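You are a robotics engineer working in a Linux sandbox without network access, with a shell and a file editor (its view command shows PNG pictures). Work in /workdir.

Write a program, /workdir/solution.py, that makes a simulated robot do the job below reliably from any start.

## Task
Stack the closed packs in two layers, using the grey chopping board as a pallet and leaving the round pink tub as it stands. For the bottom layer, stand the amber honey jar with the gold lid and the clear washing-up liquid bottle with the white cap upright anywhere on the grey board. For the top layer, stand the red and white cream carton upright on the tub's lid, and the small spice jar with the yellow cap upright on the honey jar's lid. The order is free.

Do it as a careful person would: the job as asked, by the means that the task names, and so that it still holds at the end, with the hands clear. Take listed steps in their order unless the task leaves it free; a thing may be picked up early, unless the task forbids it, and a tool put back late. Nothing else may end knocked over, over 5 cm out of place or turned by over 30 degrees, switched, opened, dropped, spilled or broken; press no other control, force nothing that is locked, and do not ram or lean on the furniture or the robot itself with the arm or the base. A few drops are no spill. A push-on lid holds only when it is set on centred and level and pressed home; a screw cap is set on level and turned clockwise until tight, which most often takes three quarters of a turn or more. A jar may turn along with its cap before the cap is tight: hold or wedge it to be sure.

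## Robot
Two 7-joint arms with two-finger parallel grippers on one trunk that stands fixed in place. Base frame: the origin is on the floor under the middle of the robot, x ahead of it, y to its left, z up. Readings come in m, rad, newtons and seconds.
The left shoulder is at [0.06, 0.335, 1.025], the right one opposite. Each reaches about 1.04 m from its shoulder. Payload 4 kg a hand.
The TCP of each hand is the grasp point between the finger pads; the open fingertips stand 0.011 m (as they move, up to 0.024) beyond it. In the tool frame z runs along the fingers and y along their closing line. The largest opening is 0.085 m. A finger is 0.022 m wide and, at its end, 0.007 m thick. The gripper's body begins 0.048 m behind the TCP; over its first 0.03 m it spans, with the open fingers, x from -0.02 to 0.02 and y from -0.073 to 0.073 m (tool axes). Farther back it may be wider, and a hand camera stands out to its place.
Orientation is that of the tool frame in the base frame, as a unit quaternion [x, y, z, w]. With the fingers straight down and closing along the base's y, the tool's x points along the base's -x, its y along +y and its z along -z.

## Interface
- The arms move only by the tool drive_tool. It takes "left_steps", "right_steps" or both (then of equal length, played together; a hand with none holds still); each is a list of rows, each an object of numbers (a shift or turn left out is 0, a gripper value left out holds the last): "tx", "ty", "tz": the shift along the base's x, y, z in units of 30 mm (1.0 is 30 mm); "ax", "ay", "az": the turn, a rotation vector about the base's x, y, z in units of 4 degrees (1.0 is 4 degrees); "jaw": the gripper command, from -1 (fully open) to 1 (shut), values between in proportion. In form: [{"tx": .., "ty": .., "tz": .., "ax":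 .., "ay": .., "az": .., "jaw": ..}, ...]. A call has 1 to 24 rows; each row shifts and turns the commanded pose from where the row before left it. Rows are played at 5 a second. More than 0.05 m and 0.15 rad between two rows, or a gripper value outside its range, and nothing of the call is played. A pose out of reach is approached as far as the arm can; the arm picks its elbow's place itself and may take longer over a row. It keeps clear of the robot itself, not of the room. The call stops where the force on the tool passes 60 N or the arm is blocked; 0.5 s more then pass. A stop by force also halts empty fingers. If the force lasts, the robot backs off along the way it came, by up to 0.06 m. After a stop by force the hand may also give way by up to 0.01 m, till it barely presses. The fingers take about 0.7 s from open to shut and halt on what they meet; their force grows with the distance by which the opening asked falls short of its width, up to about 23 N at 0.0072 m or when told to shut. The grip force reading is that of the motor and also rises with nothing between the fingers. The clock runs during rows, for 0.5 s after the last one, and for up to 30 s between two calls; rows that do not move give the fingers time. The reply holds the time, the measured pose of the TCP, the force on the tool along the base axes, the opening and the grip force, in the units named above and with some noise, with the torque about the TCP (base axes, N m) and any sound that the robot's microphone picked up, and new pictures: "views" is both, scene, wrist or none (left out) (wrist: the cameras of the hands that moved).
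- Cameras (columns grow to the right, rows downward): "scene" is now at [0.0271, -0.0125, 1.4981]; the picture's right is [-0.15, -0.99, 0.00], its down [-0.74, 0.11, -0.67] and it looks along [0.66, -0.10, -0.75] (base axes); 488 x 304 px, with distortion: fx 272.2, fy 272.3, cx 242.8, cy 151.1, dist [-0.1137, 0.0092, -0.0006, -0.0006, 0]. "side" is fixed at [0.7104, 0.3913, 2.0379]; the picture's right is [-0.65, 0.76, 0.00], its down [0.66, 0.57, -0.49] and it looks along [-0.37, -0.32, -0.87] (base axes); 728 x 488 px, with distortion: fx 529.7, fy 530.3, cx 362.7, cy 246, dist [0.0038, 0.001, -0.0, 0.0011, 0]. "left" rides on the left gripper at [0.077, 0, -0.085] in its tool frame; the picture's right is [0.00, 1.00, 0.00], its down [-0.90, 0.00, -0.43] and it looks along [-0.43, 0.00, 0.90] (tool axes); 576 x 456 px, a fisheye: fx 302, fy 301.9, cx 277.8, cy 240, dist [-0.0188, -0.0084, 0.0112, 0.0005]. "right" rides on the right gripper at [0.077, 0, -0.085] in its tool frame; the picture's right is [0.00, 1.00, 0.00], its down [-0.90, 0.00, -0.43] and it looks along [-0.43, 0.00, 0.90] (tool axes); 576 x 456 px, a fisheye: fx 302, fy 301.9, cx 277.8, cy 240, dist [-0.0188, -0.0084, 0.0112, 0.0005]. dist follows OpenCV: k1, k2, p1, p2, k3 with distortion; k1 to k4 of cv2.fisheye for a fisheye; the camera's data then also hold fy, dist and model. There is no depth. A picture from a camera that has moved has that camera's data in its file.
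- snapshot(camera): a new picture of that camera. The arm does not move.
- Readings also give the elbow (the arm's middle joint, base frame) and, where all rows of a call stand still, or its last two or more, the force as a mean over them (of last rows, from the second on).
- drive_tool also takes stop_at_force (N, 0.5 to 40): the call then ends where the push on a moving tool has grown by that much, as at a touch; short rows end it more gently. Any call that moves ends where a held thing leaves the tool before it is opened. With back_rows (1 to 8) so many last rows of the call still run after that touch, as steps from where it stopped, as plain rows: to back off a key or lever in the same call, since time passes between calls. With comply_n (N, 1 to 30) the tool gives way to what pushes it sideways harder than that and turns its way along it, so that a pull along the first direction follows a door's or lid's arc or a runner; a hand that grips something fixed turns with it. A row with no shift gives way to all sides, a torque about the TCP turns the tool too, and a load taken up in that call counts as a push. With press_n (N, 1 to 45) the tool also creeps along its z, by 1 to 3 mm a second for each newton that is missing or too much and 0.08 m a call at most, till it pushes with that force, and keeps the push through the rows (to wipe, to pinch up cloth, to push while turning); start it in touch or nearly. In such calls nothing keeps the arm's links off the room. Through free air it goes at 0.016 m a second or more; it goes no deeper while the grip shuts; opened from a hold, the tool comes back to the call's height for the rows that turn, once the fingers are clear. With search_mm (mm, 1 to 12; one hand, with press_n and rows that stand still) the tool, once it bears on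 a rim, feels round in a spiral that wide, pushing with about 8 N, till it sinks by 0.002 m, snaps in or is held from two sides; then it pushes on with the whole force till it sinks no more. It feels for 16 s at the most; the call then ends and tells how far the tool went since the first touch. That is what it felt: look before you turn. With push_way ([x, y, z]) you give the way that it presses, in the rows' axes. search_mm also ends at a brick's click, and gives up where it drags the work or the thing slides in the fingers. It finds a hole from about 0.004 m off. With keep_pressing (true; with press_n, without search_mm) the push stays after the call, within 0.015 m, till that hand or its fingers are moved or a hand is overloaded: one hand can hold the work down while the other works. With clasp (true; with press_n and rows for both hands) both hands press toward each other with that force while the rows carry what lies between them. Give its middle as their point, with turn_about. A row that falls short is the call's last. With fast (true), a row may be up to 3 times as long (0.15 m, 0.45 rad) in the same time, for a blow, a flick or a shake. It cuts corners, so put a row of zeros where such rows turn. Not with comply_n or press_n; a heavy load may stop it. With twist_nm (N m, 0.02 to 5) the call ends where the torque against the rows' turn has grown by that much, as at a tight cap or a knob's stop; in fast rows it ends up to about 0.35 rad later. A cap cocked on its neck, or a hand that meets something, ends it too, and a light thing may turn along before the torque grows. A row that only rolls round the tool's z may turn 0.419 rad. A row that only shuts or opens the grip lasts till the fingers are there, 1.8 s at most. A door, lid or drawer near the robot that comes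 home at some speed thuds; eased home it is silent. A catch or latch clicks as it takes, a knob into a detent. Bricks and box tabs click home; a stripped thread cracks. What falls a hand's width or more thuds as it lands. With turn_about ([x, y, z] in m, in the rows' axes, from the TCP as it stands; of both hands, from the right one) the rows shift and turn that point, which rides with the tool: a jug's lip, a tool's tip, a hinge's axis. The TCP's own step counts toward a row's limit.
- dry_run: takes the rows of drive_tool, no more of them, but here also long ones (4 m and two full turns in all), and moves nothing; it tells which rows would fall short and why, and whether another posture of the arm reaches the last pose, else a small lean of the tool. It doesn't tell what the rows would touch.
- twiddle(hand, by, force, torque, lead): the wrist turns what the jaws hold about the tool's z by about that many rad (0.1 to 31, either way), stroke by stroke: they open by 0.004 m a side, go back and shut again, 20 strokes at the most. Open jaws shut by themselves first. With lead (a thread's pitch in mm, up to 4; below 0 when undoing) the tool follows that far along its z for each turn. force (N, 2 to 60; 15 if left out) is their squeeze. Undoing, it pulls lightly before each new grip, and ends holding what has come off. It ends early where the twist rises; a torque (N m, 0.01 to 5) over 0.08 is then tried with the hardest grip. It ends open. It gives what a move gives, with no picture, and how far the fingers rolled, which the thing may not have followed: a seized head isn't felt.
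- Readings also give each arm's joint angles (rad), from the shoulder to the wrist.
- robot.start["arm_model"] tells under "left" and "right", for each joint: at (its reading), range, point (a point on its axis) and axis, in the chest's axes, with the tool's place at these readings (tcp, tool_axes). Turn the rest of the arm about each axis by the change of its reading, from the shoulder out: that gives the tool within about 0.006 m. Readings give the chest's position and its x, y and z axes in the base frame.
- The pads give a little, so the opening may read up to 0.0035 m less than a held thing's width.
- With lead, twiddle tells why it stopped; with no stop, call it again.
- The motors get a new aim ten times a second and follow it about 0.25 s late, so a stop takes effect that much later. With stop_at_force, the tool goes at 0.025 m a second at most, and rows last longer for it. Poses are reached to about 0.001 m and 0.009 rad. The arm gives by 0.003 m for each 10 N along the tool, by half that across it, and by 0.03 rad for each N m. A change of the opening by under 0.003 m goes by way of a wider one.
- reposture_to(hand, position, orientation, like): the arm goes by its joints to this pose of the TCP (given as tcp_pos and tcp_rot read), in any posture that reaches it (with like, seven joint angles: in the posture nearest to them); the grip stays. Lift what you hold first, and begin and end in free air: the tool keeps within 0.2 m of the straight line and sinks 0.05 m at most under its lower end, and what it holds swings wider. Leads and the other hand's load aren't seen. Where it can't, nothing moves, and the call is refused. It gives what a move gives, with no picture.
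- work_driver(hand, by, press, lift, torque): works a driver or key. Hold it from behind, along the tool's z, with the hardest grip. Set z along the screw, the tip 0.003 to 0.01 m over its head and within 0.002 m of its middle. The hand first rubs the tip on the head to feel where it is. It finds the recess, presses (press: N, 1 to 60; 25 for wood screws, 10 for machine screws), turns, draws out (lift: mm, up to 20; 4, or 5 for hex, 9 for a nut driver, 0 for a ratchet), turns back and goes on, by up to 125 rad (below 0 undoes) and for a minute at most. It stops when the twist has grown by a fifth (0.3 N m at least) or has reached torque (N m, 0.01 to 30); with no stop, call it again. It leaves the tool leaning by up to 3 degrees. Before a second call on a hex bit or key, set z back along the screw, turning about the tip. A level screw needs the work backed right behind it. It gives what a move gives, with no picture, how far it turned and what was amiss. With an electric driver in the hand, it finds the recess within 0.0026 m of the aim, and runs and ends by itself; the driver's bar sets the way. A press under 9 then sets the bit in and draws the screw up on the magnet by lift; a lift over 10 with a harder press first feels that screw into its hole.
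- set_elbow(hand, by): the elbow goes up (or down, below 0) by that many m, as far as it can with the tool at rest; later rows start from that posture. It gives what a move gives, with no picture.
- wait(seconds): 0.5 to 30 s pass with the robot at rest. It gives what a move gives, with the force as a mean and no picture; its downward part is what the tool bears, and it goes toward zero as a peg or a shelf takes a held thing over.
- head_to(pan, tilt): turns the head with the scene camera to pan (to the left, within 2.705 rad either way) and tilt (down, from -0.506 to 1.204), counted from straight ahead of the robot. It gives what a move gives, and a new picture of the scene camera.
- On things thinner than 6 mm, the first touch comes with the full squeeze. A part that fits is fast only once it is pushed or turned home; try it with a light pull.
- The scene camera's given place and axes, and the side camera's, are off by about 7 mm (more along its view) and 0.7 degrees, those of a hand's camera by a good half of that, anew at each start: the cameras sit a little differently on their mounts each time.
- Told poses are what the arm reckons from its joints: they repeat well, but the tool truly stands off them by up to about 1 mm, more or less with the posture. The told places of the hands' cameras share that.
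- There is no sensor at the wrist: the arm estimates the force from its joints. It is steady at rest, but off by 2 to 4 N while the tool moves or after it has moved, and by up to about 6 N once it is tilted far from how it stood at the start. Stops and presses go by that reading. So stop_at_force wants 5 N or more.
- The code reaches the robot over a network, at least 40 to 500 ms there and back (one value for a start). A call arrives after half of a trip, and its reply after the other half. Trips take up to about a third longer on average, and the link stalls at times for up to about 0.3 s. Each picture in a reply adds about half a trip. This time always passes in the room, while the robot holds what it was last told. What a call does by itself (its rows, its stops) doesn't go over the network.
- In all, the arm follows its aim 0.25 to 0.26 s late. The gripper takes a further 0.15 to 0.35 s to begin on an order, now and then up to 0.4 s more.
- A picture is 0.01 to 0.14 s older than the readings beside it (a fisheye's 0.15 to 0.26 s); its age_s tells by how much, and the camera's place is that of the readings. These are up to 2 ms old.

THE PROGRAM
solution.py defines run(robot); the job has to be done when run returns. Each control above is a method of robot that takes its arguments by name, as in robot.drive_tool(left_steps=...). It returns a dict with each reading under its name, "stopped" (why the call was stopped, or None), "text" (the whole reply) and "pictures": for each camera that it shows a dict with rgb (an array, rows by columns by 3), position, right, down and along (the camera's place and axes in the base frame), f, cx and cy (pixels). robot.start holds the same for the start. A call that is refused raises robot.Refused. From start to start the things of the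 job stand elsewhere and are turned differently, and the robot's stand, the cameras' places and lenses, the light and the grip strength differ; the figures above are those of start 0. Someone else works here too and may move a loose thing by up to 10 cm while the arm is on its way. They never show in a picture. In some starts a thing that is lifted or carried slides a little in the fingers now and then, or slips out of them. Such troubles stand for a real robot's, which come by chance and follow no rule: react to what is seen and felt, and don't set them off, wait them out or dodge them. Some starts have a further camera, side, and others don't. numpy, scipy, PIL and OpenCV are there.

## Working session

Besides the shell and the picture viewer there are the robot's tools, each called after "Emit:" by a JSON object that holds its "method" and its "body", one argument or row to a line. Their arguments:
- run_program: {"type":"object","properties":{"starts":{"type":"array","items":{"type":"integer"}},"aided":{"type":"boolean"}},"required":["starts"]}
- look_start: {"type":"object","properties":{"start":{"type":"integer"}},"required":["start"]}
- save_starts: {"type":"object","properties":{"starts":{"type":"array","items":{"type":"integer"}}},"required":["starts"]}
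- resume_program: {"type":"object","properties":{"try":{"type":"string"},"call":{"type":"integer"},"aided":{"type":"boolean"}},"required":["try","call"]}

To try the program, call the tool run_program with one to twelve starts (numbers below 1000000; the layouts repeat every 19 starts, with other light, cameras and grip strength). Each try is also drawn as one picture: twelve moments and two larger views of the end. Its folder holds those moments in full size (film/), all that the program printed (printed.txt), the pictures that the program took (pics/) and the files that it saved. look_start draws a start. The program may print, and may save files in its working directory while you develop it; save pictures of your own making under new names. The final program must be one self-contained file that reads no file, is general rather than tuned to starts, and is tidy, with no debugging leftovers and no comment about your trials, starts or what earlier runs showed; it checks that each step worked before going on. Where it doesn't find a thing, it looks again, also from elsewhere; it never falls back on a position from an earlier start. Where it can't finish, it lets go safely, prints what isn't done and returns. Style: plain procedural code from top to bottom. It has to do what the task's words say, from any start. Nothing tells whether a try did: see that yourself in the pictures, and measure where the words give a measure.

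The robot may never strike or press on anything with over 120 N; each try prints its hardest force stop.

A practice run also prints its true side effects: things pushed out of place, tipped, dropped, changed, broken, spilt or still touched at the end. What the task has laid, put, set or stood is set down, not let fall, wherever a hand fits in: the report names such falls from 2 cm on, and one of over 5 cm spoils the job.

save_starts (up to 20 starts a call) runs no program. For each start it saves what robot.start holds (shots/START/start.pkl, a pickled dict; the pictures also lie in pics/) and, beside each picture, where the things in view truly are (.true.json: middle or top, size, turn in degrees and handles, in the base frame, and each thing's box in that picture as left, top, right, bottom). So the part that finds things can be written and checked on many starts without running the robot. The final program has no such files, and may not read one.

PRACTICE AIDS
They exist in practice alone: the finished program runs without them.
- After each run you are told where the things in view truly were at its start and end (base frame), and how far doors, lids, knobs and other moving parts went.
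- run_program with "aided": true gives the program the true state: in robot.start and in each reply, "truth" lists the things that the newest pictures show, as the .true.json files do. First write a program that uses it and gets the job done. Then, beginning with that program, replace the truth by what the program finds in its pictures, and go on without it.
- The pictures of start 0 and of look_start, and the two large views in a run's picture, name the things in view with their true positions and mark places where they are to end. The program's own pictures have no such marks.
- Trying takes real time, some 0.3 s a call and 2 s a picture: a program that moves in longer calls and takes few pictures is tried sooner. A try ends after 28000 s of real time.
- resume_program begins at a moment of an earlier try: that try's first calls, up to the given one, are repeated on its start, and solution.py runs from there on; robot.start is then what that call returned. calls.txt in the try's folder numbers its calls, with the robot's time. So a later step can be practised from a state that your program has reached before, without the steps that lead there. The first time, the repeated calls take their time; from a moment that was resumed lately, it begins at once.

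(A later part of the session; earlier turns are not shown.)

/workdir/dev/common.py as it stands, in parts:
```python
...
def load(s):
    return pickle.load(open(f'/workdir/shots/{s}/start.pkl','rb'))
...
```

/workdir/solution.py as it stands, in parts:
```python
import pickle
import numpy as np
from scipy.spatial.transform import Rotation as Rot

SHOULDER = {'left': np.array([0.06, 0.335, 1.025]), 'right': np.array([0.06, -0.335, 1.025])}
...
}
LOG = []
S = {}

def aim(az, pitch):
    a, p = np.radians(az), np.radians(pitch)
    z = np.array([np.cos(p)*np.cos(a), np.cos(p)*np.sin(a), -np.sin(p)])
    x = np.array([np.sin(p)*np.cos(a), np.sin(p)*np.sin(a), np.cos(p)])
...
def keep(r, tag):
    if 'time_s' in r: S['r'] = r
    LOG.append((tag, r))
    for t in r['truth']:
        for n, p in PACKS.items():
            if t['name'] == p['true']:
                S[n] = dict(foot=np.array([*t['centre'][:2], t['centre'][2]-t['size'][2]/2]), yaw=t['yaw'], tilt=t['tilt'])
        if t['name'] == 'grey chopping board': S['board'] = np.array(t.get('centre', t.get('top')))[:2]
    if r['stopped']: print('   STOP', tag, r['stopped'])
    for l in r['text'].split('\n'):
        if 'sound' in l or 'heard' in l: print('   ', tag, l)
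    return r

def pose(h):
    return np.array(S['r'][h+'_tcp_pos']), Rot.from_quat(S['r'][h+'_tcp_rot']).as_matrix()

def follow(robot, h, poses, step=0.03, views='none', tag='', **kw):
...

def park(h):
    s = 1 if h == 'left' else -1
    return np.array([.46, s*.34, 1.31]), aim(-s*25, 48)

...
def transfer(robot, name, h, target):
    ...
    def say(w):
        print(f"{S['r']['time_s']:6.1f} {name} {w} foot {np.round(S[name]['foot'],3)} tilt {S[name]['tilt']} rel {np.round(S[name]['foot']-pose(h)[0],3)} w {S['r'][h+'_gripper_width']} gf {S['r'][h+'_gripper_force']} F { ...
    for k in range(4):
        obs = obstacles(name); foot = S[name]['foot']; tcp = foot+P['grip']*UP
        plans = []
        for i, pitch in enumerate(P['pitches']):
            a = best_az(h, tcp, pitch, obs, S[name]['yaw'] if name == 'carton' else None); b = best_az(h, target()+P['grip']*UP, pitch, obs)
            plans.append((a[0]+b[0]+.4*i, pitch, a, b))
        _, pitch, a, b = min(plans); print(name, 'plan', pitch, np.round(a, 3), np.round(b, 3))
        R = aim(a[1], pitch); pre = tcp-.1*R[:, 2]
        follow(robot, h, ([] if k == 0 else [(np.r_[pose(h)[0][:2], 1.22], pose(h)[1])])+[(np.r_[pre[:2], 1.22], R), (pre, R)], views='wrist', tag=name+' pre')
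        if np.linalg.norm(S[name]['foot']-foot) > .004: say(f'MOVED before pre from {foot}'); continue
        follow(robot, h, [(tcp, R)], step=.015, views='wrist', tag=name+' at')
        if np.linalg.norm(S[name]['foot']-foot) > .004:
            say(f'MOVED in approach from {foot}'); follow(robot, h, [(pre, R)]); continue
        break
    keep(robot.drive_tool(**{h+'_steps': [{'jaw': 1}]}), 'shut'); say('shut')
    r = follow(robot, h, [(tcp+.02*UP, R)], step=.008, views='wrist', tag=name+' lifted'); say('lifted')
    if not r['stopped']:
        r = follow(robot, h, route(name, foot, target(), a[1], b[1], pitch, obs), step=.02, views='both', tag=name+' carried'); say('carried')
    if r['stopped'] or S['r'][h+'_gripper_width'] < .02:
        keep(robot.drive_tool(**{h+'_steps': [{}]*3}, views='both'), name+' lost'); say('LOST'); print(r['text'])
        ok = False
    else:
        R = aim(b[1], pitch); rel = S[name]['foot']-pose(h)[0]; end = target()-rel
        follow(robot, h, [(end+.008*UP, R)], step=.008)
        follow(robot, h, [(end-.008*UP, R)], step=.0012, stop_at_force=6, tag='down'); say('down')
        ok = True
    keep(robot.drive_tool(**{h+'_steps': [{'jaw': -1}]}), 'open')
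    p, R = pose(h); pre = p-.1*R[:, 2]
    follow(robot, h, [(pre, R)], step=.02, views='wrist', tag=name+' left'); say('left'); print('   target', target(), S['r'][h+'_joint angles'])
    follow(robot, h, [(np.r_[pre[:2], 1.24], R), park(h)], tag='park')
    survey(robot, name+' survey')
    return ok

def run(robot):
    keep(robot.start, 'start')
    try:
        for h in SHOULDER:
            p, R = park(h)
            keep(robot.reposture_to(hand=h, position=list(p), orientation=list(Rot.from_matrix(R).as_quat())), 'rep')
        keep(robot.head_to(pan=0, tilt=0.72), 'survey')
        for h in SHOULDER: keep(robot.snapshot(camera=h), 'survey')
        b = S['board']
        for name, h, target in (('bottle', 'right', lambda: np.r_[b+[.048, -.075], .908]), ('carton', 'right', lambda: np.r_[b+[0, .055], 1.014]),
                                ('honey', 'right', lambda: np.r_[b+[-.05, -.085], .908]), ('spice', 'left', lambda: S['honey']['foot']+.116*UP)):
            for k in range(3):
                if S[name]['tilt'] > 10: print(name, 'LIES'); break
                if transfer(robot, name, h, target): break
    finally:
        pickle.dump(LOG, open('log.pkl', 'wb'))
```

Emit:
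{"method": "run_program", "body": {
  "starts": [1,2,3,4,5,6],
  "aided": true
}}

```text
start 1: the program ran to its end; ended at 136 s after 62 calls; force stops 0; side effects: none; picture: runs/003_start1/film.png
truly, at the start (base frame, m): bottle of washing-up liquid middle [0.904, 0.075, 1.006], turned 73.0 degrees; grey chopping board top [0.67, 0.115, 0.908], turned -90.0 degrees; jar of honey middle [0.665, -0.32, 0.964], turned 4.0 degrees; single cream carton middle [0.59, -0.128, 0.974], turned 102.0 degrees; lid middle [0.67, 0.17, 1.009], turned -90.0 degrees; spice jar middle [0.565, 0.301, 0.95], turned 39.0 degrees; lid middle [0.59, -0.128, 1.039], turned 102.0 degrees; lid middle [0.565, 0.301, 0.994], turned 39.0 degrees; tub of beetroot dip middle [0.67, 0.17, 0.959], turned -90.0 degrees; lid middle [0.665, -0.32, 1.017], turned 4.0 degrees; second board on the long bench middle [0.637, -0.2, 0.904], turned -90.0 degrees; grey chopping board middle [0.67, 0.115, 0.904], turned -90.0 degrees
truly, at the end (base frame, m): bottle of washing-up liquid middle [0.717, 0.039, 1.014], turned 92.0 degrees; grey chopping board top [0.67, 0.115, 0.908], turned -90.0 degrees; jar of honey middle [0.621, 0.031, 0.964], turned 37.0 degrees; single cream carton middle [0.671, 0.17, 1.08], turned 131.0 degrees; lid middle [0.67, 0.17, 1.009], turned -90.0 degrees; spice jar middle [0.623, 0.03, 1.074], turned 16.0 degrees; lid middle [0.671, 0.17, 1.145], turned 130.0 degrees; lid middle [0.623, 0.03, 1.119], turned 16.0 degrees; far kitchen roll middle [0.799, 0.326, 1.035], turned 60.0 degrees; lid middle [0.717, 0.039, 1.115], turned 92.0 degrees
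el [ 0.001  0.002 -0.1  ] w 0.0553 gf 26.6 F [-1.6, 1.7, -4.3]
  66.4 carton carried foot [0.668 0.171 1.03 ] tilt 1 rel [-0.001  0.001 -0.098] w 0.0553 gf 27.2 F [-0.2, 1.5, -5.1]
   STOP down stopped in row 13 (right hand): the force on the tool changed by as much as was asked; the commanded pose now lies on the row's line, as far along as the tool got
  70.4 carton down foot [0.67  0.171 1.014] tilt 1 rel [-0.001  0.002 -0.099] w 0.0553 gf 27.3 F [0.7, 1.7, -0.8]
  73.8 carton left foot [0.671 0.17  1.014] tilt 0 rel [ 0.049  0.042 -0.176] w 0.0848 gf 0.0 F [-0.5, 1.1, -1.1]
   target [0.67  0.17  1.014] [-2.183, -0.597, -2.41, 0.902, -0.604, 1.086, 0.328]
honey plan 50 [0.    1.42  0.044 0.453] [0.0000e+00 3.3096e+01 3.2000e-02 5.1000e-01]
  86.4 honey shut foot [ 0.665 -0.317  0.908] tilt 0 rel [-0.     0.003 -0.081] w 0.0556 gf 26.8 F [-1.1, 0.3, -0.4]
  88.0 honey lifted foot [ 0.665 -0.318  0.928] tilt 0 rel [ 0.     0.003 -0.08 ] w 0.0556 gf 26.3 F [-1.6, 1.6, -4.2]
  95.6 honey carried foot [0.618 0.032 0.922] tilt 0 rel [-0.002  0.002 -0.08 ] w 0.0556 gf 27.1 F [-0.8, 1.1, -4.4]
   STOP down stopped in row 12 (right hand): the force on the tool changed by as much as was asked; the commanded pose now lies on the row's line, as far along as the tool got
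  99.4 honey down foot [0.621 0.031 0.908] tilt 0 rel [-0.001  0.002 -0.079] w 0.0556 gf 26.8 F [0.1, 0.9, -2.6]
 102.8 honey left foot [0.621 0.031 0.908] tilt 0 rel [ 0.053  0.038 -0.157] w 0.0852 gf 0.1 F [-0.2, 1.1, -0.7]
   target [0.62  0.03  0.908] [-2.084, -0.354, -2.388, 1.696, -0.675, 0.562, 0.623]
spice plan 50 [ 0.    -3.852  0.041  0.355] [  0.    -28.453   0.03    0.533]
 114.5 spice shut foot [0.565 0.302 0.9  ] tilt 0 rel [-0.001  0.    -0.067] w 0.0417 gf 26.9 F [0.7, -0.7, -0.4]
 116.1 spice lifted foot [0.564 0.301 0.919] tilt 0 rel [-0.001 -0.    -0.066] w 0.0417 gf 26.7 F [1.5, 0.6, -2.6]
 125.2 spice carried foot [0.62  0.031 1.032] tilt 5 rel [-0.001  0.001 -0.071] w 0.0417 gf 27.0 F [1.0, 0.6, -0.7]
   STOP down stopped in row 10 (left hand): the force on the tool changed by as much as was asked; the commanded pose now lies on the row's line, as far along as the tool got
 128.7 spice down foot [0.621 0.031 1.026] tilt 6 rel [-0.001  0.001 -0.071] w 0.0417 gf 27.1 F [0.5, 0.5, 0.4]
 132.2 spice left foot [0.623 0.03  1.024] tilt 0 rel [ 0.057 -0.032 -0.149] w 0.0852 gf 0.0 F [1.2, 1.4, -1.1]
   target [0.621  0.031  1.0235] [-0.117, 0.211, -0.747, 1.501, 0.26, 0.798, -0.183]

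start 2: the program ran to its end; ended at 145 s after 63 calls; force stops 0; side effects: none; picture: runs/003_start2/film.png
truly, at the start (base frame, m): bottle of washing-up liquid middle [0.847, 0.029, 1.006], turned -22.0 degrees; grey chopping board top [0.67, 0.065, 0.908], turned -90.0 degrees; jar of honey middle [0.568, -0.308, 0.964], turned -97.0 degrees; single cream carton middle [0.604, -0.191, 0.974], turned -68.0 degrees; lid middle [0.67, 0.12, 1.009], turned -90.0 degrees; spice jar middle [0.574, 0.238, 0.95], turned -99.0 degrees; lid middle [0.604, -0.191, 1.039], turned -68.0 degrees; lid middle [0.574, 0.238, 0.994], turned -99.0 degrees; lid middle [0.568, -0.308, 1.017], turned -97.0 degrees; tub of beetroot dip middle [0.67, 0.12, 0.959], turned -90.0 degrees; second board on the long bench middle [0.637, -0.25, 0.904], turned -90.0 degrees; grey chopping board middle [0.67, 0.065, 0.904], turned -90.0 degrees
truly, at the end (base frame, m): bottle of washing-up liquid middle [0.717, -0.008, 1.014], turned -41.0 degrees; grey chopping board top [0.67, 0.065, 0.908], turned -90.0 degrees; jar of honey middle [0.62, -0.02, 0.964], turned -72.0 degrees; single cream carton middle [0.679, 0.07, 1.08], turned -62.0 degrees; lid middle [0.67, 0.12, 1.009], turned -90.0 degrees; spice jar middle [0.621, -0.021, 1.074], turned -80.0 degrees; lid middle [0.679, 0.07, 1.145], turned -62.0 degrees; lid middle [0.621, -0.021, 1.119], turned -80.0 degrees; far kitchen roll middle [0.799, 0.276, 1.035], turned 60.0 degrees
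 54.6 carton shut foot [ 0.604 -0.193  0.908] tilt 0 rel [ 0.001 -0.002 -0.099] w 0.0551 gf 22.4 F [-0.8, 1.0, 0.9]
  56.2 carton lifted foot [ 0.605 -0.192  0.928] tilt 0 rel [ 0.001 -0.001 -0.099] w 0.0551 gf 23.0 F [-1.0, -0.7, -3.4]
  63.7 carton carried foot [0.642 0.058 1.028] tilt 1 rel [ 0.002 -0.001 -0.101] w 0.0551 gf 22.7 F [0.0, 0.3, -2.7]
  78.3 carton down foot [0.678 0.065 1.03 ] tilt 5 rel [ 0.003  0.001 -0.1  ] w 0.0551 gf 22.8 F [-1.0, 0.6, -2.8]
  81.7 carton left foot [0.679 0.07  1.014] tilt 0 rel [ 0.061  0.046 -0.189] w 0.0848 gf 0.1 F [-0.6, 0.4, -0.5]
   target [0.67  0.12  1.014] [2.918, -0.735, 1.513, 1.271, 1.182, 1.185, -0.681]
honey plan 50 [0.    3.042 0.063 0.368] [ 0.    29.358  0.03   0.486]
  93.7 honey shut foot [ 0.568 -0.309  0.908] tilt 0 rel [-0.    -0.001 -0.08 ] w 0.0549 gf 23.1 F [-1.2, 0.3, 0.9]
  95.3 honey lifted foot [ 0.568 -0.31   0.928] tilt 0 rel [ 0.    -0.002 -0.08 ] w 0.0549 gf 22.6 F [-0.9, -0.4, -3.1]
 102.9 honey carried foot [ 0.621 -0.021  0.922] tilt 1 rel [ 0.001 -0.002 -0.08 ] w 0.0549 gf 22.7 F [-0.6, -1.7, -2.3]
   STOP down stopped in row 11 (right hand): the force on the tool changed by as much as was asked; the commanded pose now lies on the row's line, as far along as the tool got
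 106.6 honey down foot [ 0.619 -0.02   0.908] tilt 0 rel [ 0.    -0.002 -0.079] w 0.0549 gf 23.0 F [-1.6, -1.2, -1.6]
 109.9 honey left foot [ 0.62  -0.02   0.908] tilt 0 rel [ 0.058  0.029 -0.157] w 0.0853 gf 0.1 F [-0.4, 0.2, -0.8]
   target [ 0.62  -0.02   0.908] [2.672, -0.792, 1.449, 1.817, 1.375, 1.063, -1.031]
spice plan 50 [  0.    -10.687   0.034   0.37 ] [1.054 7.628 0.023 0.607]
 122.3 spice shut foot [0.574 0.239 0.9  ] tilt 0 rel [ 0.     0.001 -0.066] w 0.0429 gf 22.8 F [1.3, -0.1, 0.2]
 123.9 spice lifted foot [0.575 0.238 0.92 ] tilt 0 rel [ 0.001  0.    -0.066] w 0.0429 gf 22.8 F [0.5, 0.5, -0.9]
 133.0 spice carried foot [ 0.622 -0.019  1.037] tilt 0 rel [ 0.001  0.001 -0.067] w 0.0429 gf 22.7 F [0.8, -0.9, -1.9]
   STOP down stopped in row 13 (left hand): the force on the tool changed by as much as was asked; the commanded pose now lies on the row's line, as far along as the tool got
 137.0 spice down foot [ 0.621 -0.02   1.024] tilt 0 rel [ 0.002  0.001 -0.066] w 0.0429 gf 22.9 F [0.6, 0.4, 0.9]
 141.1 spice left foot [ 0.621 -0.021  1.024] tilt 0 rel [ 0.065  0.009 -0.143] w 0.0853 gf 0.1 F [0.9, -0.5, 0.7]
   target [ 0.62   -0.02    1.0235] [0.768, 0.447, -0.253, 1.14, 0.761, 1.295, -1.23]

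start 3: the program ran to its end; ended at 139 s after 61 calls; force stops 0; side effects: none; picture: runs/003_start3/film.png
truly, at the start (base frame, m): bottle of washing-up liquid middle [0.82, 0.049, 1.006], turned -25.0 degrees; grey chopping board top [0.67, 0.065, 0.908], turned -90.0 degrees; jar of honey middle [0.599, -0.319, 0.964], turned -115.0 degrees; single cream carton middle [0.58, -0.225, 0.974], turned -88.0 degrees; lid middle [0.67, 0.12, 1.009], turned -90.0 degrees; spice jar middle [0.618, 0.262, 0.95], turned 142.0 degrees; lid middle [0.58, -0.225, 1.039], turned -88.0 degrees; lid middle [0.599, -0.319, 1.017], turned -115.0 degrees; lid middle [0.618, 0.262, 0.994], turned 142.0 degrees; tub of beetroot dip middle [0.67, 0.12, 0.959], turned -90.0 degrees; second board on the long bench middle [0.637, -0.25, 0.904], turned -90.0 degrees
truly, at the end (base frame, m): bottle of washing-up liquid middle [0.718, -0.01, 1.014], turned -61.0 degrees; jar of honey middle [0.62, -0.019, 0.964], turned -87.0 degrees; single cream carton middle [0.669, 0.119, 1.08], turned -52.0 degrees; lid middle [0.67, 0.12, 1.009], turned -90.0 degrees; spice jar middle [0.62, -0.02, 1.074], turned 127.0 degrees; lid middle [0.669, 0.119, 1.145], turned -52.0 degrees; lid middle [0.62, -0.02, 1.119], turned 127.0 degrees; far kitchen roll middle [0.799, 0.276, 1.035], turned 60.0 degrees
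w 0.0551 gf 43.2 F [-1.2, -1.1, -3.4]
  67.7 carton carried foot [0.671 0.122 1.03 ] tilt 0 rel [-0.     0.002 -0.098] w 0.0551 gf 43.3 F [-0.7, 1.2, -4.6]
   STOP down stopped in row 12 (right hand): the force on the tool changed by as much as was asked; the commanded pose now lies on the row's line, as far along as the tool got
  71.7 carton down foot [0.669 0.119 1.014] tilt 0 rel [-0.001  0.002 -0.099] w 0.0551 gf 43.1 F [-1.5, 0.7, -1.5]
  75.3 carton left foot [0.669 0.119 1.014] tilt 0 rel [ 0.05   0.04  -0.176] w 0.0853 gf 0.0 F [-1.2, 0.1, -1.1]
   target [0.67  0.12  1.014] [1.187, 0.606, 1.19, 1.082, -0.881, 1.148, 0.487]
honey plan 50 [0.    1.7   0.063 0.394] [ 0.    29.358  0.03   0.486]
  87.8 honey shut foot [ 0.599 -0.318  0.908] tilt 0 rel [-0.001  0.001 -0.078] w 0.0556 gf 43.6 F [-0.8, 0.2, -1.0]
  89.4 honey lifted foot [ 0.598 -0.318  0.928] tilt 0 rel [-0.001  0.002 -0.079] w 0.0556 gf 43.0 F [-1.0, -1.2, -3.8]
  97.1 honey carried foot [ 0.619 -0.018  0.924] tilt 0 rel [-0.001  0.002 -0.078] w 0.0556 gf 43.5 F [-1.4, 0.7, -3.6]
   STOP down stopped in row 12 (right hand): the force on the tool changed by as much as was asked; the commanded pose now lies on the row's line, as far along as the tool got
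 101.2 honey down foot [ 0.62  -0.019  0.908] tilt 0 rel [-0.001  0.002 -0.078] w 0.0556 gf 43.6 F [-2.6, 1.6, -3.4]
 104.6 honey left foot [ 0.62  -0.019  0.908] tilt 0 rel [ 0.055  0.034 -0.155] w 0.0853 gf 0.0 F [-2.2, 1.4, 0.0]
   target [ 0.62  -0.02   0.908] [1.285, 0.319, 1.038, 1.819, -0.75, 0.553, 0.674]
spice plan 50 [  0.063 -17.453   0.025   0.409] [ 0.0000e+00 -3.2299e+01  2.5000e-02  5.5300e-01]
 117.4 spice shut foot [0.618 0.262 0.9  ] tilt 0 rel [ 0.     0.    -0.066] w 0.0421 gf 43.1 F [-1.2, 0.9, -0.6]
 119.0 spice lifted foot [0.618 0.261 0.92 ] tilt 0 rel [-0.    -0.001 -0.066] w 0.0421 gf 43.9 F [-0.3, 0.4, -1.7]
 128.1 spice carried foot [ 0.619 -0.019  1.038] tilt 0 rel [-0.001  0.001 -0.066] w 0.0421 gf 42.8 F [-0.6, 3.7, -1.5]
   STOP down stopped in row 11 (left hand): the force on the tool changed by as much as was asked; the commanded pose now lies on the row's line, as far along as the tool got
 131.8 spice down foot [ 0.62  -0.02   1.024] tilt 0 rel [-0.    -0.001 -0.067] w 0.0421 gf 43.6 F [-0.6, 1.3, 1.3]
 135.2 spice left foot [ 0.62  -0.02   1.024] tilt 0 rel [ 0.054 -0.036 -0.143] w 0.0853 gf 0.0 F [0.7, 1.0, 2.1]
   target [ 0.62   -0.019   1.0235] [0.356, 0.213, -0.239, 1.468, 0.072, 0.768, -0.037]

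start 4: the program ran to its end; ended at 157 s after 61 calls; force stops 0; side effects: none; picture: runs/003_start4/film.png
truly, at the start (base frame, m): bottle of washing-up liquid middle [0.726, 0.084, 1.006], turned 138.0 degrees; grey chopping board top [0.57, 0.065, 0.908], turned -90.0 degrees; jar of honey middle [0.508, -0.341, 0.964], turned 102.0 degrees; single cream carton middle [0.484, -0.192, 0.974], turned 146.0 degrees; lid middle [0.57, 0.12, 1.009], turned -90.0 degrees; spice jar middle [0.51, 0.316, 0.95], turned -2.0 degrees; lid middle [0.484, -0.192, 1.039], turned 146.0 degrees; lid middle [0.51, 0.316, 0.994], turned -2.0 degrees; lid middle [0.508, -0.341, 1.017], turned 102.0 degrees; tub of beetroot dip middle [0.57, 0.12, 0.959], turned -90.0 degrees; second board on the long bench middle [0.537, -0.25, 0.904], turned -90.0 degrees; grey chopping board middle [0.57, 0.065, 0.904], turned -90.0 degrees; lid middle [0.726, 0.084, 1.107], turned 138.0 degrees; far kitchen roll middle [0.699, 0.276, 1.035], turned 60.0 degrees
truly, at the end (base frame, m): bottle of washing-up liquid middle [0.617, -0.01, 1.014], turned 161.0 degrees; grey chopping board top [0.57, 0.065, 0.908], turned -90.0 degrees; jar of honey middle [0.52, -0.02, 0.964], turned 137.0 degrees; single cream carton middle [0.57, 0.12, 1.08], turned 131.0 degrees; lid middle [0.57, 0.12, 1.009], turned -90.0 degrees; spice jar middle [0.52, -0.02, 1.074], turned -33.0 degrees; lid middle [0.57, 0.12, 1.145], turned 131.0 degrees; far kitchen roll middle [0.699, 0.276, 1.035], turned 60.0 degrees; lid middle [0.52, -0.02, 1.119], turned -33.0 degrees; lid middle [0.617, -0.01, 1.115], turned 161.0 degrees; second board on the long bench middle [0.537, -0.25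, 0.904], turned -90.0 degrees; lid middle [0.52, -0.02, 1.017], turned 137.0 degrees; tub of beetroot dip middle [0.57, 0.12, 0.959], turned -90.0 degrees
 24.6 F [0.5, 0.7, -1.8]
  73.7 carton carried foot [0.569 0.119 1.028] tilt 1 rel [-0.001 -0.    -0.099] w 0.0553 gf 25.2 F [-0.8, 1.2, -1.5]
   STOP down stopped in row 11 (right hand): the force on the tool changed by as much as was asked; the commanded pose now lies on the row's line, as far along as the tool got
  78.3 carton down foot [0.57  0.119 1.014] tilt 0 rel [-0.001 -0.001 -0.1  ] w 0.0553 gf 24.8 F [-0.4, -0.6, -0.1]
  82.2 carton left foot [0.57  0.12  1.014] tilt 0 rel [ 0.047  0.044 -0.177] w 0.0853 gf 0.1 F [0.5, -0.5, 0.6]
   target [0.57  0.12  1.014] [1.447, 0.344, 1.084, 1.372, 2.571, -0.946, -2.728]
honey plan 50 [ 0.    -0.767  0.063  0.319] [0.0000e+00 3.4403e+01 3.3000e-02 4.1100e-01]
  96.8 honey shut foot [ 0.508 -0.341  0.908] tilt 0 rel [-0.     0.    -0.081] w 0.054 gf 24.8 F [0.4, 0.7, 0.4]
  98.6 honey lifted foot [ 0.507 -0.341  0.928] tilt 0 rel [-0.001 -0.    -0.08 ] w 0.054 gf 24.8 F [-0.2, -0.6, -2.9]
 106.8 honey carried foot [ 0.52  -0.019  0.922] tilt 1 rel [ 0.   -0.   -0.08] w 0.054 gf 25.0 F [0.9, -0.5, -2.1]
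   STOP down stopped in row 11 (right hand): the force on the tool changed by as much as was asked; the commanded pose now lies on the row's line, as far along as the tool got
 111.3 honey down foot [ 0.52  -0.02   0.908] tilt 0 rel [ 0.    0.   -0.08] w 0.054 gf 25.2 F [-0.5, -0.8, -1.9]
 115.3 honey left foot [ 0.52  -0.02   0.908] tilt 0 rel [ 0.053  0.037 -0.157] w 0.0848 gf 0.1 F [0.4, 0.0, 0.9]
   target [ 0.52  -0.02   0.908] [2.105, 0.136, 1.695, 2.051, 2.611, -0.456, -2.597]
spice plan 50 [ 0.009 -2.418  0.041  0.308] [ 1.6000e-02 -3.2659e+01  2.7000e-02  4.8800e-01]
 130.9 spice shut foot [0.51  0.316 0.9  ] tilt 0 rel [-0.001  0.    -0.066] w 0.0428 gf 24.8 F [1.0, -0.6, -1.6]
 132.7 spice lifted foot [0.509 0.316 0.92 ] tilt 1 rel [-0.001 -0.    -0.066] w 0.0428 gf 24.1 F [0.2, -0.4, -3.2]
 142.4 spice carried foot [ 0.52  -0.02   1.037] tilt 0 rel [-0.001 -0.    -0.066] w 0.0428 gf 24.3 F [-0.4, -0.4, -3.3]
   STOP down stopped in row 12 (left hand): the force on the tool changed by as much as was asked; the commanded pose now lies on the row's line, as far along as the tool got
 147.0 spice down foot [ 0.52  -0.02   1.025] tilt 1 rel [-0.001  0.    -0.066] w 0.0428 gf 23.9 F [-0.9, 0.1, -0.5]
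 151.1 spice left foot [ 0.52  -0.02   1.024] tilt 0 rel [ 0.053 -0.036 -0.143] w 0.0853 gf 0.0 F [-0.7, -1.2, -2.3]
   target [ 0.52   -0.02    1.0235] [0.096, 0.031, -0.628, 1.681, 0.164, 0.745, -0.229]

start 5: the program ran to its end; ended at 144 s after 62 calls; force stops 0; side effects: none; picture: runs/003_start5/film.png
truly, at the start (base frame, m): bottle of washing-up liquid middle [0.891, 0.079, 1.006], turned -140.0 degrees; grey chopping board top [0.67, 0.115, 0.908], turned -90.0 degrees; jar of honey middle [0.587, -0.223, 0.964], turned -154.0 degrees; single cream carton middle [0.588, -0.121, 0.974], turned -99.0 degrees; lid middle [0.67, 0.17, 1.009], turned -90.0 degrees; spice jar middle [0.6, 0.342, 0.95], turned 75.0 degrees; lid middle [0.588, -0.121, 1.039], turned -99.0 degrees; lid middle [0.587, -0.223, 1.017], turned -154.0 degrees; lid middle [0.6, 0.342, 0.994], turned 75.0 degrees; second board on the long bench middle [0.637, -0.2, 0.904], turned -90.0 degrees; tub of beetroot dip middle [0.67, 0.17, 0.959], turned -90.0 degrees
truly, at the end (base frame, m): bottle of washing-up liquid middle [0.719, 0.041, 1.014], turned -125.0 degrees; grey chopping board top [0.67, 0.115, 0.908], turned -90.0 degrees; jar of honey middle [0.618, 0.033, 0.964], turned -128.0 degrees; single cream carton middle [0.671, 0.171, 1.08], turned -50.0 degrees; lid middle [0.67, 0.17, 1.009], turned -90.0 degrees; spice jar middle [0.618, 0.033, 1.074], turned 47.0 degrees; lid middle [0.671, 0.171, 1.145], turned -50.0 degrees; lid middle [0.618, 0.033, 1.119], turned 47.0 degrees; far kitchen roll middle [0.799, 0.326, 1.035], turned 60.0 degrees; lid middle [0.719, 0.041, 1.115], turned -125.0 degrees
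 rel [-0.001  0.001 -0.1  ] w 0.0553 gf 41.5 F [-2.9, -0.2, -2.8]
  69.3 carton carried foot [0.669 0.17  1.022] tilt 1 rel [-0.001  0.    -0.105] w 0.0553 gf 40.3 F [-4.4, 0.6, -1.4]
   STOP down stopped in row 12 (right hand): the force on the tool changed by as much as was asked; the commanded pose now lies on the row's line, as far along as the tool got
  73.5 carton down foot [0.67  0.17  1.014] tilt 1 rel [-0.001 -0.    -0.105] w 0.0553 gf 40.8 F [-3.2, 2.0, -1.6]
  77.0 carton left foot [0.671 0.171 1.014] tilt 0 rel [ 0.05   0.042 -0.183] w 0.0851 gf 0.1 F [-3.5, 2.7, 0.8]
   target [0.67  0.17  1.014] [-2.227, -0.581, -2.517, 0.878, -0.515, 1.086, 0.278]
honey plan 50 [ 0.    11.998  0.063  0.394] [0.0000e+00 3.3096e+01 3.2000e-02 5.1000e-01]
  90.3 honey shut foot [ 0.587 -0.222  0.908] tilt 0 rel [ 0.     0.001 -0.08 ] w 0.054 gf 42.0 F [-3.9, 0.8, 0.6]
  92.6 honey lifted foot [ 0.591 -0.222  0.908] tilt 0 rel [ 0.004  0.001 -0.102] w 0.054 gf 41.1 F [-1.7, 1.0, 3.9]
 100.5 honey carried foot [0.624 0.03  0.908] tilt 1 rel [ 0.003  0.003 -0.101] w 0.054 gf 41.0 F [-3.6, -3.8, 11.8]
   STOP down stopped in row 5 (right hand): the force on the tool changed by as much as was asked; the commanded pose now lies on the row's line, as far along as the tool got
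 103.2 honey down foot [0.618 0.033 0.908] tilt 0 rel [ 0.003  0.004 -0.102] w 0.054 gf 40.8 F [-3.2, 0.2, 1.4]
 107.6 honey left foot [0.618 0.033 0.908] tilt 0 rel [ 0.056  0.039 -0.178] w 0.0851 gf 0.1 F [-3.5, 1.1, 0.6]
   target [0.62  0.03  0.908] [-2.039, -0.333, -2.34, 1.653, -0.614, 0.63, 0.553]
spice plan 50 [0.    0.743 0.041 0.385] [  0.    -28.423   0.031   0.53 ]
 120.8 spice shut foot [0.6   0.343 0.9  ] tilt 0 rel [ 0.     0.001 -0.067] w 0.0416 gf 41.2 F [0.1, -1.6, -1.2]
 122.5 spice lifted foot [0.6   0.343 0.919] tilt 1 rel [ 0.     0.001 -0.066] w 0.0416 gf 41.2 F [0.1, -0.3, -1.2]
 131.7 spice carried foot [0.619 0.033 1.038] tilt 0 rel [ 0.001  0.001 -0.066] w 0.0416 gf 41.6 F [0.7, 0.3, -0.4]
   STOP down stopped in row 11 (left hand): the force on the tool changed by as much as was asked; the commanded pose now lies on the row's line, as far along as the tool got
 135.7 spice down foot [0.618 0.033 1.024] tilt 0 rel [ 0.001  0.    -0.067] w 0.0416 gf 41.4 F [0.0, -0.9, 0.9]
 139.4 spice left foot [0.618 0.033 1.024] tilt 0 rel [ 0.058 -0.03  -0.143] w 0.0851 gf 0.1 F [-0.8, -0.9, -0.5]
   target [0.618  0.033  1.0235] [-0.157, 0.202, -0.794, 1.541, 0.283, 0.768, -0.215]

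start 6: the program ran to its end; ended at 145 s after 64 calls; force stops 0; side effects: honey jar tipped; spice jar tipped; cream carton tipped; cream carton was dropped, not set down; single cream carton was let fall 11 cm into its place; picture: runs/003_start6/film.png
truly, at the start (base frame, m): bottle of washing-up liquid middle [0.784, 0.073, 1.006], turned 164.0 degrees; grey chopping board top [0.62, 0.115, 0.908], turned -90.0 degrees; jar of honey middle [0.541, -0.277, 0.964], turned 64.0 degrees; single cream carton middle [0.561, -0.085, 0.974], turned 106.0 degrees; lid middle [0.62, 0.17, 1.009], turned -90.0 degrees; spice jar middle [0.501, 0.386, 0.95], turned 5.0 degrees; lid middle [0.561, -0.085, 1.039], turned 106.0 degrees; lid middle [0.541, -0.277, 1.017], turned 64.0 degrees; lid middle [0.501, 0.386, 0.994], turned 5.0 degrees; second board on the long bench middle [0.587, -0.2, 0.904], turned -90.0 degrees; tub of beetroot dip middle [0.62, 0.17, 0.959], turned -90.0 degrees; grey chopping board middle [0.62, 0.115, 0.904], turned -90.0 degrees
truly, at the end (base frame, m): bottle of washing-up liquid middle [0.668, 0.039, 1.014], turned 136.0 degrees; grey chopping board top [0.62, 0.115, 0.908], turned -90.0 degrees; jar of honey middle [0.577, 0.051, 0.966], turned 144.0 degrees; single cream carton middle [0.578, -0.081, 0.936], turned 178.0 degrees; lid middle [0.621, 0.173, 1.009], turned -91.0 degrees; spice jar middle [0.527, -0.006, 0.948], turned -123.0 degrees; far kitchen roll middle [0.749, 0.326, 1.035], turned 60.0 degrees; lid middle [0.668, 0.039, 1.115], turned 136.0 degrees; lid middle [0.587, 0.084, 1.005], turned 144.0 degrees; tub of beetroot dip middle [0.621, 0.173, 0.959], turned -91.0 degrees;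 lid middle [0.576, -0.146, 0.935], turned 178.0 degrees; second board on the long bench middle [0.587, -0.2, 0.904], turned -90.0 degrees
 0.04  0.908] [1.721, 0.688, 1.131, 1.847, 1.183, 0.284, -2.014]
carton plan 50 [ 0.069 16.     0.026  0.427] [0.0000e+00 4.2044e+01 3.4000e-02 6.4400e-01]
  58.1 carton shut foot [ 0.561 -0.084  0.908] tilt 0 rel [-0.     0.001 -0.099] w 0.0551 gf 35.3 F [3.2, -0.1, 1.5]
  59.7 carton lifted foot [ 0.56  -0.085  0.928] tilt 0 rel [-0.    -0.    -0.099] w 0.0551 gf 35.9 F [2.1, 1.3, -3.8]
  65.9 carton carried foot [0.58  0.069 1.03 ] tilt 0 rel [-0.     0.001 -0.099] w 0.0551 gf 35.9 F [2.8, 1.9, -3.4]
  76.9 carton down foot [0.6   0.082 1.032] tilt 3 rel [ 0.001  0.002 -0.099] w 0.0551 gf 35.5 F [2.9, 0.0, -3.7]
    carton left heard: thud
  80.2 carton left foot [ 0.575 -0.051  0.87 ] tilt 91 rel [ 0.032 -0.094 -0.335] w 0.0851 gf 0.0 F [2.2, 1.1, -1.2]
   target [0.62  0.17  1.014] [2.908, -0.637, 1.463, 1.4, 1.136, 1.208, -0.805]
honey plan 58 [0.    6.876 0.062 0.392] [4.3280e+00 7.5591e+01 1.0000e-02 5.6000e-01]
  91.8 honey shut foot [ 0.541 -0.277  0.908] tilt 0 rel [-0.     0.001 -0.08 ] w 0.0555 gf 35.5 F [3.9, 0.8, -1.4]
  93.4 honey lifted foot [ 0.541 -0.277  0.928] tilt 0 rel [-0.     0.    -0.079] w 0.0555 gf 35.9 F [1.0, 1.6, -4.4]
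 102.0 honey carried foot [0.57 0.03 1.02] tilt 0 rel [-0.001 -0.001 -0.08 ] w 0.0555 gf 35.8 F [2.5, -0.6, -3.5]
   STOP down stopped in row 4 (right hand): the force on the tool changed by as much as was asked; the commanded pose now lies on the row's line, as far along as the tool got
 106.8 honey down foot [0.572 0.044 0.96 ] tilt 32 rel [ 0.002  0.007 -0.056] w 0.0555 gf 35.9 F [2.3, 0.1, -4.2]
 110.3 honey left foot [0.575 0.049 0.91 ] tilt 39 rel [ 0.02   0.063 -0.19 ] w 0.0851 gf 0.1 F [1.3, -0.3, -0.8]
   target [0.57  0.03  0.908] [2.786, -1.079, 1.213, 1.384, 1.075, 1.386, 0.12]
spice plan 50 [ 0.081 16.597  0.041  0.307] [  0.    -29.045   0.04    0.494]
 123.1 spice shut foot [0.501 0.386 0.9  ] tilt 0 rel [ 0.    -0.001 -0.066] w 0.0422 gf 35.6 F [4.5, 0.4, 1.6]
 124.7 spice lifted foot [0.502 0.386 0.92 ] tilt 0 rel [ 0.001 -0.    -0.066] w 0.0422 gf 35.5 F [2.1, 2.3, 0.5]
 133.7 spice carried foot [0.574 0.048 1.039] tilt 0 rel [-0.     0.    -0.066] w 0.0422 gf 34.7 F [2.1, 1.2, -0.4]
 137.9 spice down foot [0.575 0.049 1.019] tilt 0 rel [ 0.     0.    -0.066] w 0.0422 gf 34.9 F [1.4, -0.8, 2.2]
 141.7 spice left foot [ 0.527 -0.006  0.898] tilt 44 rel [ 0.007 -0.086 -0.264] w 0.0851 gf 0.0 F [2.3, 2.0, 0.8]
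   target [0.577  0.051  1.0255] [-2.084, -0.059, -2.461, 1.669, -0.169, 0.742, 0.202]
```

```bash
cd /workdir/runs; grep -E "MOVED|LOST|heard|STOP" 003_*/printed.txt | grep -v "STOP down" | cut -c1-250; cd ../dev; python3 -c "
from common import *
from scipy.spatial.transform import Rotation as Rot
for s in range(1,7):
    L=pickle.load(open(f'../runs/003_start{s}/log.pkl','rb'))
    print(s,L[0][1]['left_joint angles'],L[0][1]['right_joint angles'],'->',L[2][1]['left_joint angles'],L[2][1]['right_joint angles'])
    known=set(L[2][1])|{'taken'}
    for tag,r in L:
        for l in r['text'].split('\n'):
            k=l.split(':')[0]
            if k not in known and 'mean force' not in k and 'joints allow' not in k and 'changed by as' not in l: print('    ',tag,l[:260])
    print([np.round(Rot.from_quat(r['right_tcp_rot']).as_matrix().T@(r['pictures']['right']['position']-r['right_tcp_pos'])*1000,1).tolist() for t,r in L if 'right' in r['pictures'] and 'time_s' in r][:8])
"
```

```text
003_start6/printed.txt:    carton left heard: thud
1 [0.569, 0.164, -0.073, 1.136, 0.012, 1.843, 2.503] [0.532, 0.133, -0.087, 1.171, 0.01, 1.834, 2.522] -> [-0.653, -0.15, -0.166, 1.395, -0.59, 1.424, 0.867] [-0.649, -0.152, -0.161, 1.398, -0.595, 1.421, 0.866]
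[[75.8, 1.5, -84.7], [77.3, -0.7, -83.4], [77.3, -1.0, -83.5], [77.8, -0.6, -83.3], [77.8, -0.1, -83.0], [77.3, -0.1, -83.3], [77.5, -0.9, -83.8], [77.7, -1.3, -84.0]]
2 [0.59, 0.162, -0.047, 1.136, 0.005, 1.843, 2.505] [0.51, 0.019, -0.002, 1.299, 0.002, 1.826, 2.63] -> [-0.634, -0.152, -0.148, 1.398, -0.59, 1.421, 0.862] [-0.628, -0.152, -0.145, 1.398, -0.588, 1.419, 0.864]
     carton carried right hand out of reach, approached as far as the arm can: row 7 (row 7: joint 1 at its end (1 is at the shoulder); short by 0.012 m and 0.017 rad)
      right hand out of reach, approached as far as the arm can: row 1 (row 1: joint 1 at its end (1 is at the shoulder); short by 0.007 m and 0.0 rad)
[[77.2, 1.0, -84.7], [77.0, -1.1, -84.7], [76.6, -1.4, -84.6], [76.6, -1.1, -84.6], [76.8, -1.2, -85.1], [76.8, -1.2, -84.9], [76.5, -1.2, -84.8], [77.1, -1.1, -84.9]]
3 [0.421, 0.122, -0.204, 1.187, 0.026, 1.834, 2.524] [0.538, 0.099, -0.037, 1.213, 0.0, 1.833, 2.562] -> [-0.625, -0.152, -0.141, 1.401, -0.592, 1.417, 0.864] [-0.63, -0.15, -0.148, 1.396, -0.588, 1.421, 0.866]
[[77.9, 1.0, -84.7], [76.7, -1.1, -84.8], [76.6, -1.8, -84.8], [77.0, -1.7, -84.5], [76.4, -1.1, -85.1], [76.7, -1.3, -85.4], [76.3, -1.0, -85.2], [76.2, -1.0, -85.0]]
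4 [0.51, 0.065, -0.04, 1.25, 0.003, 1.827, 2.592] [0.557, 0.089, -0.01, 1.223, 0.002, 1.829, 2.573] -> [-0.653, -0.152, -0.166, 1.396, -0.59, 1.422, 0.867] [-0.62, -0.152, -0.141, 1.396, -0.581, 1.419, 0.862]
[[75.9, -1.0, -84.7], [77.1, 1.7, -84.5], [77.1, 2.0, -84.5], [77.0, 1.7, -84.2], [76.9, 1.6, -85.0], [76.7, 1.9, -84.9], [76.6, 1.8, -85.2], [76.5, 1.7, -84.6]]
5 [0.812, -0.021, 0.318, 1.337, 0.007, 1.824, 2.651] [0.552, 0.168, -0.101, 1.131, 0.017, 1.843, 2.494] -> [-0.641, -0.152, -0.152, 1.4, -0.593, 1.419, 0.869] [-0.63, -0.15, -0.147, 1.396, -0.588, 1.422, 0.864]
[[76.0, 1.3, -84.7], [77.4, -0.8, -83.2], [76.9, -0.4, -83.5], [77.3, -0.7, -83.5], [77.5, -0.5, -83.4], [77.7, -0.3, -83.2], [77.6, -1.5, -84.2], [77.4, -1.0, -84.2]]
6 [0.693, -0.024, 0.208, 1.34, 0.005, 1.824, 2.66] [0.532, 0.049, -0.003, 1.265, 0.0, 1.826, 2.608] -> [-0.675, -0.154, -0.182, 1.4, -0.599, 1.422, 0.869] [-0.681, -0.154, -0.185, 1.398, -0.599, 1.422, 0.873]
     carton carried right hand out of reach, approached as far as the arm can: row 1 (row 1: joint 1 at its end (1 is at the shoulder); short by 0.009 m and 0.017 rad)
      right hand out of reach, approached as far as the arm can: row 1 (row 1: joint 1 at its end (1 is at the shoulder); short by 0.007 m and 0.017 rad)
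     down right hand out of reach, approached as far as the arm can: row 5 (row 5: joint 1 at its end (1 is at the shoulder); short by 0.003 m and 0.017 rad)
     down right hand out of reach, approached as far as the arm can: row 1 (row 1: joint 1 at its end (1 is at the shoulder); short by 0.003 m and 0.017 rad)
     down right hand out of reach, approached as far as the arm can: row 5 (row 5: joint 1 at its end (1 is at the shoulder); short by 0.003 m and 0.017 rad)
     carton left heard: thud
[[76.4, -1.2, -84.5], [76.6, 1.3, -84.7], [76.6, 1.5, -84.8], [76.8, 1.4, -84.7], [76.9, 0.7, -84.3], [76.8, 1.0, -84.1], [77.0, 1.4, -84.4], [76.8, 1.1, -84.7]]
```

```bash
cd /workdir
python3 - <<'E'
s=open('solution.py').read()
s=s.replace("LOG = []\n","LOG = []\nOUT = open('out.txt','w')\ndef print(*a):\n    OUT.write(' '.join(map(str,a))+'\\n'); OUT.flush()\n")
s=s.replace("import numpy as np\n","import numpy as np\nfrom scipy.optimize import least_squares\n")
s=s.replace("def park(h):",'''def forward(model, q):
    p, R = np.array(model['tcp']), np.array(model['tool_axes']).T
    turns = Rot.from_rotvec(np.array(model['axis'])*(q-model['at'])[:, None]).as_matrix()
    for T, c in zip(turns[::-1], np.array(model['point'])[::-1]):
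        p, R = c+T@(p-c), T@R
    return p+[0, 0, 1.025], R

def postures(robot, h, p, R):
    m = robot.start['arm_model'][h]
    lo, hi = (np.array(m['range'])+[.15, -.15]).T
    lo[1], lo[5] = .3, .1
    def res(q):
        a, A = forward(m, q)
        return np.r_[300*(a-p), 60*(A-R).ravel(), q*[1, 2, 1, 0, 1, .3, .5]]
    out = [least_squares(res, [s*1.5, .5, s*1.5, 1.5, 0, 1, 0], bounds=(lo, hi)) for s in (-1, 1)]
    return [o.x for o in sorted(out, key=lambda o: o.cost)]

def repost(robot, h, p, R, k=0):
    q = postures(robot, h, p, R)[k]
    t0 = S['r']['time_s']; q0 = S['r'][h+'_joint angles']
    try:
        r = keep(robot.reposture_to(hand=h, position=list(map(float, p)), orientation=list(map(float, Rot.from_matrix(R).as_quat())), like=list(map(float, q))), 'rep')
        print('   repost', q0, np.round(q, 2), r[h+'_joint angles'], round(r['time_s']-t0, 1))
    except robot.Refused as e:
        print('   REFUSED', e, np.round(q, 2))

def park(h):''')
s=s.replace("""        follow(robot, h, ([] if k == 0 else [(np.r_[pose(h)[0][:2], 1.22], pose(h)[1])])+[(np.r_[pre[:2], 1.22], R), (pre, R)], views='wrist', tag=name+' pre')
""","""        if k: follow(robot, h, [(np.r_[pose(h)[0][:2], 1.22], pose(h)[1])])
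        repost(robot, h, np.r_[pre[:2], 1.25], R)
        follow(robot, h, [(np.r_[pre[:2], 1.18], R)], views='wrist', tag=name+' hover')
        if np.linalg.norm(S[name]['foot']-foot) > .004: say(f'MOVED before hover from {foot}'); continue
        follow(robot, h, [(pre, R)], views='wrist', tag=name+' pre')
""")
s=s.replace("""    keep(robot.drive_tool(**{h+'_steps': [{'jaw': 1}]}), 'shut'); say('shut')""","""    keep(robot.drive_tool(**{h+'_steps': [{'jaw': 1}, {}]}, views='wrist'), name+' shut'); say('shut')""")
s=s.replace("""    follow(robot, h, [(np.r_[pre[:2], 1.24], R), park(h)], tag='park')
""","""    follow(robot, h, [(np.r_[pre[:2], 1.26], R)], tag='park')
    repost(robot, h, *park(h))
""")
s=s.replace("""            p, R = park(h)
            keep(robot.reposture_to(hand=h, position=list(p), orientation=list(Rot.from_matrix(R).as_quat())), 'rep')
""","""            repost(robot, h, *park(h))
""")
s=s.replace("if 'sound' in l or 'heard' in l:","if 'sound' in l or 'heard' in l or 'out of reach' in l:")
open('solution.py','w').write(s)
E
cp solution.py dev/aided2.py
```

```text
(no output)
```

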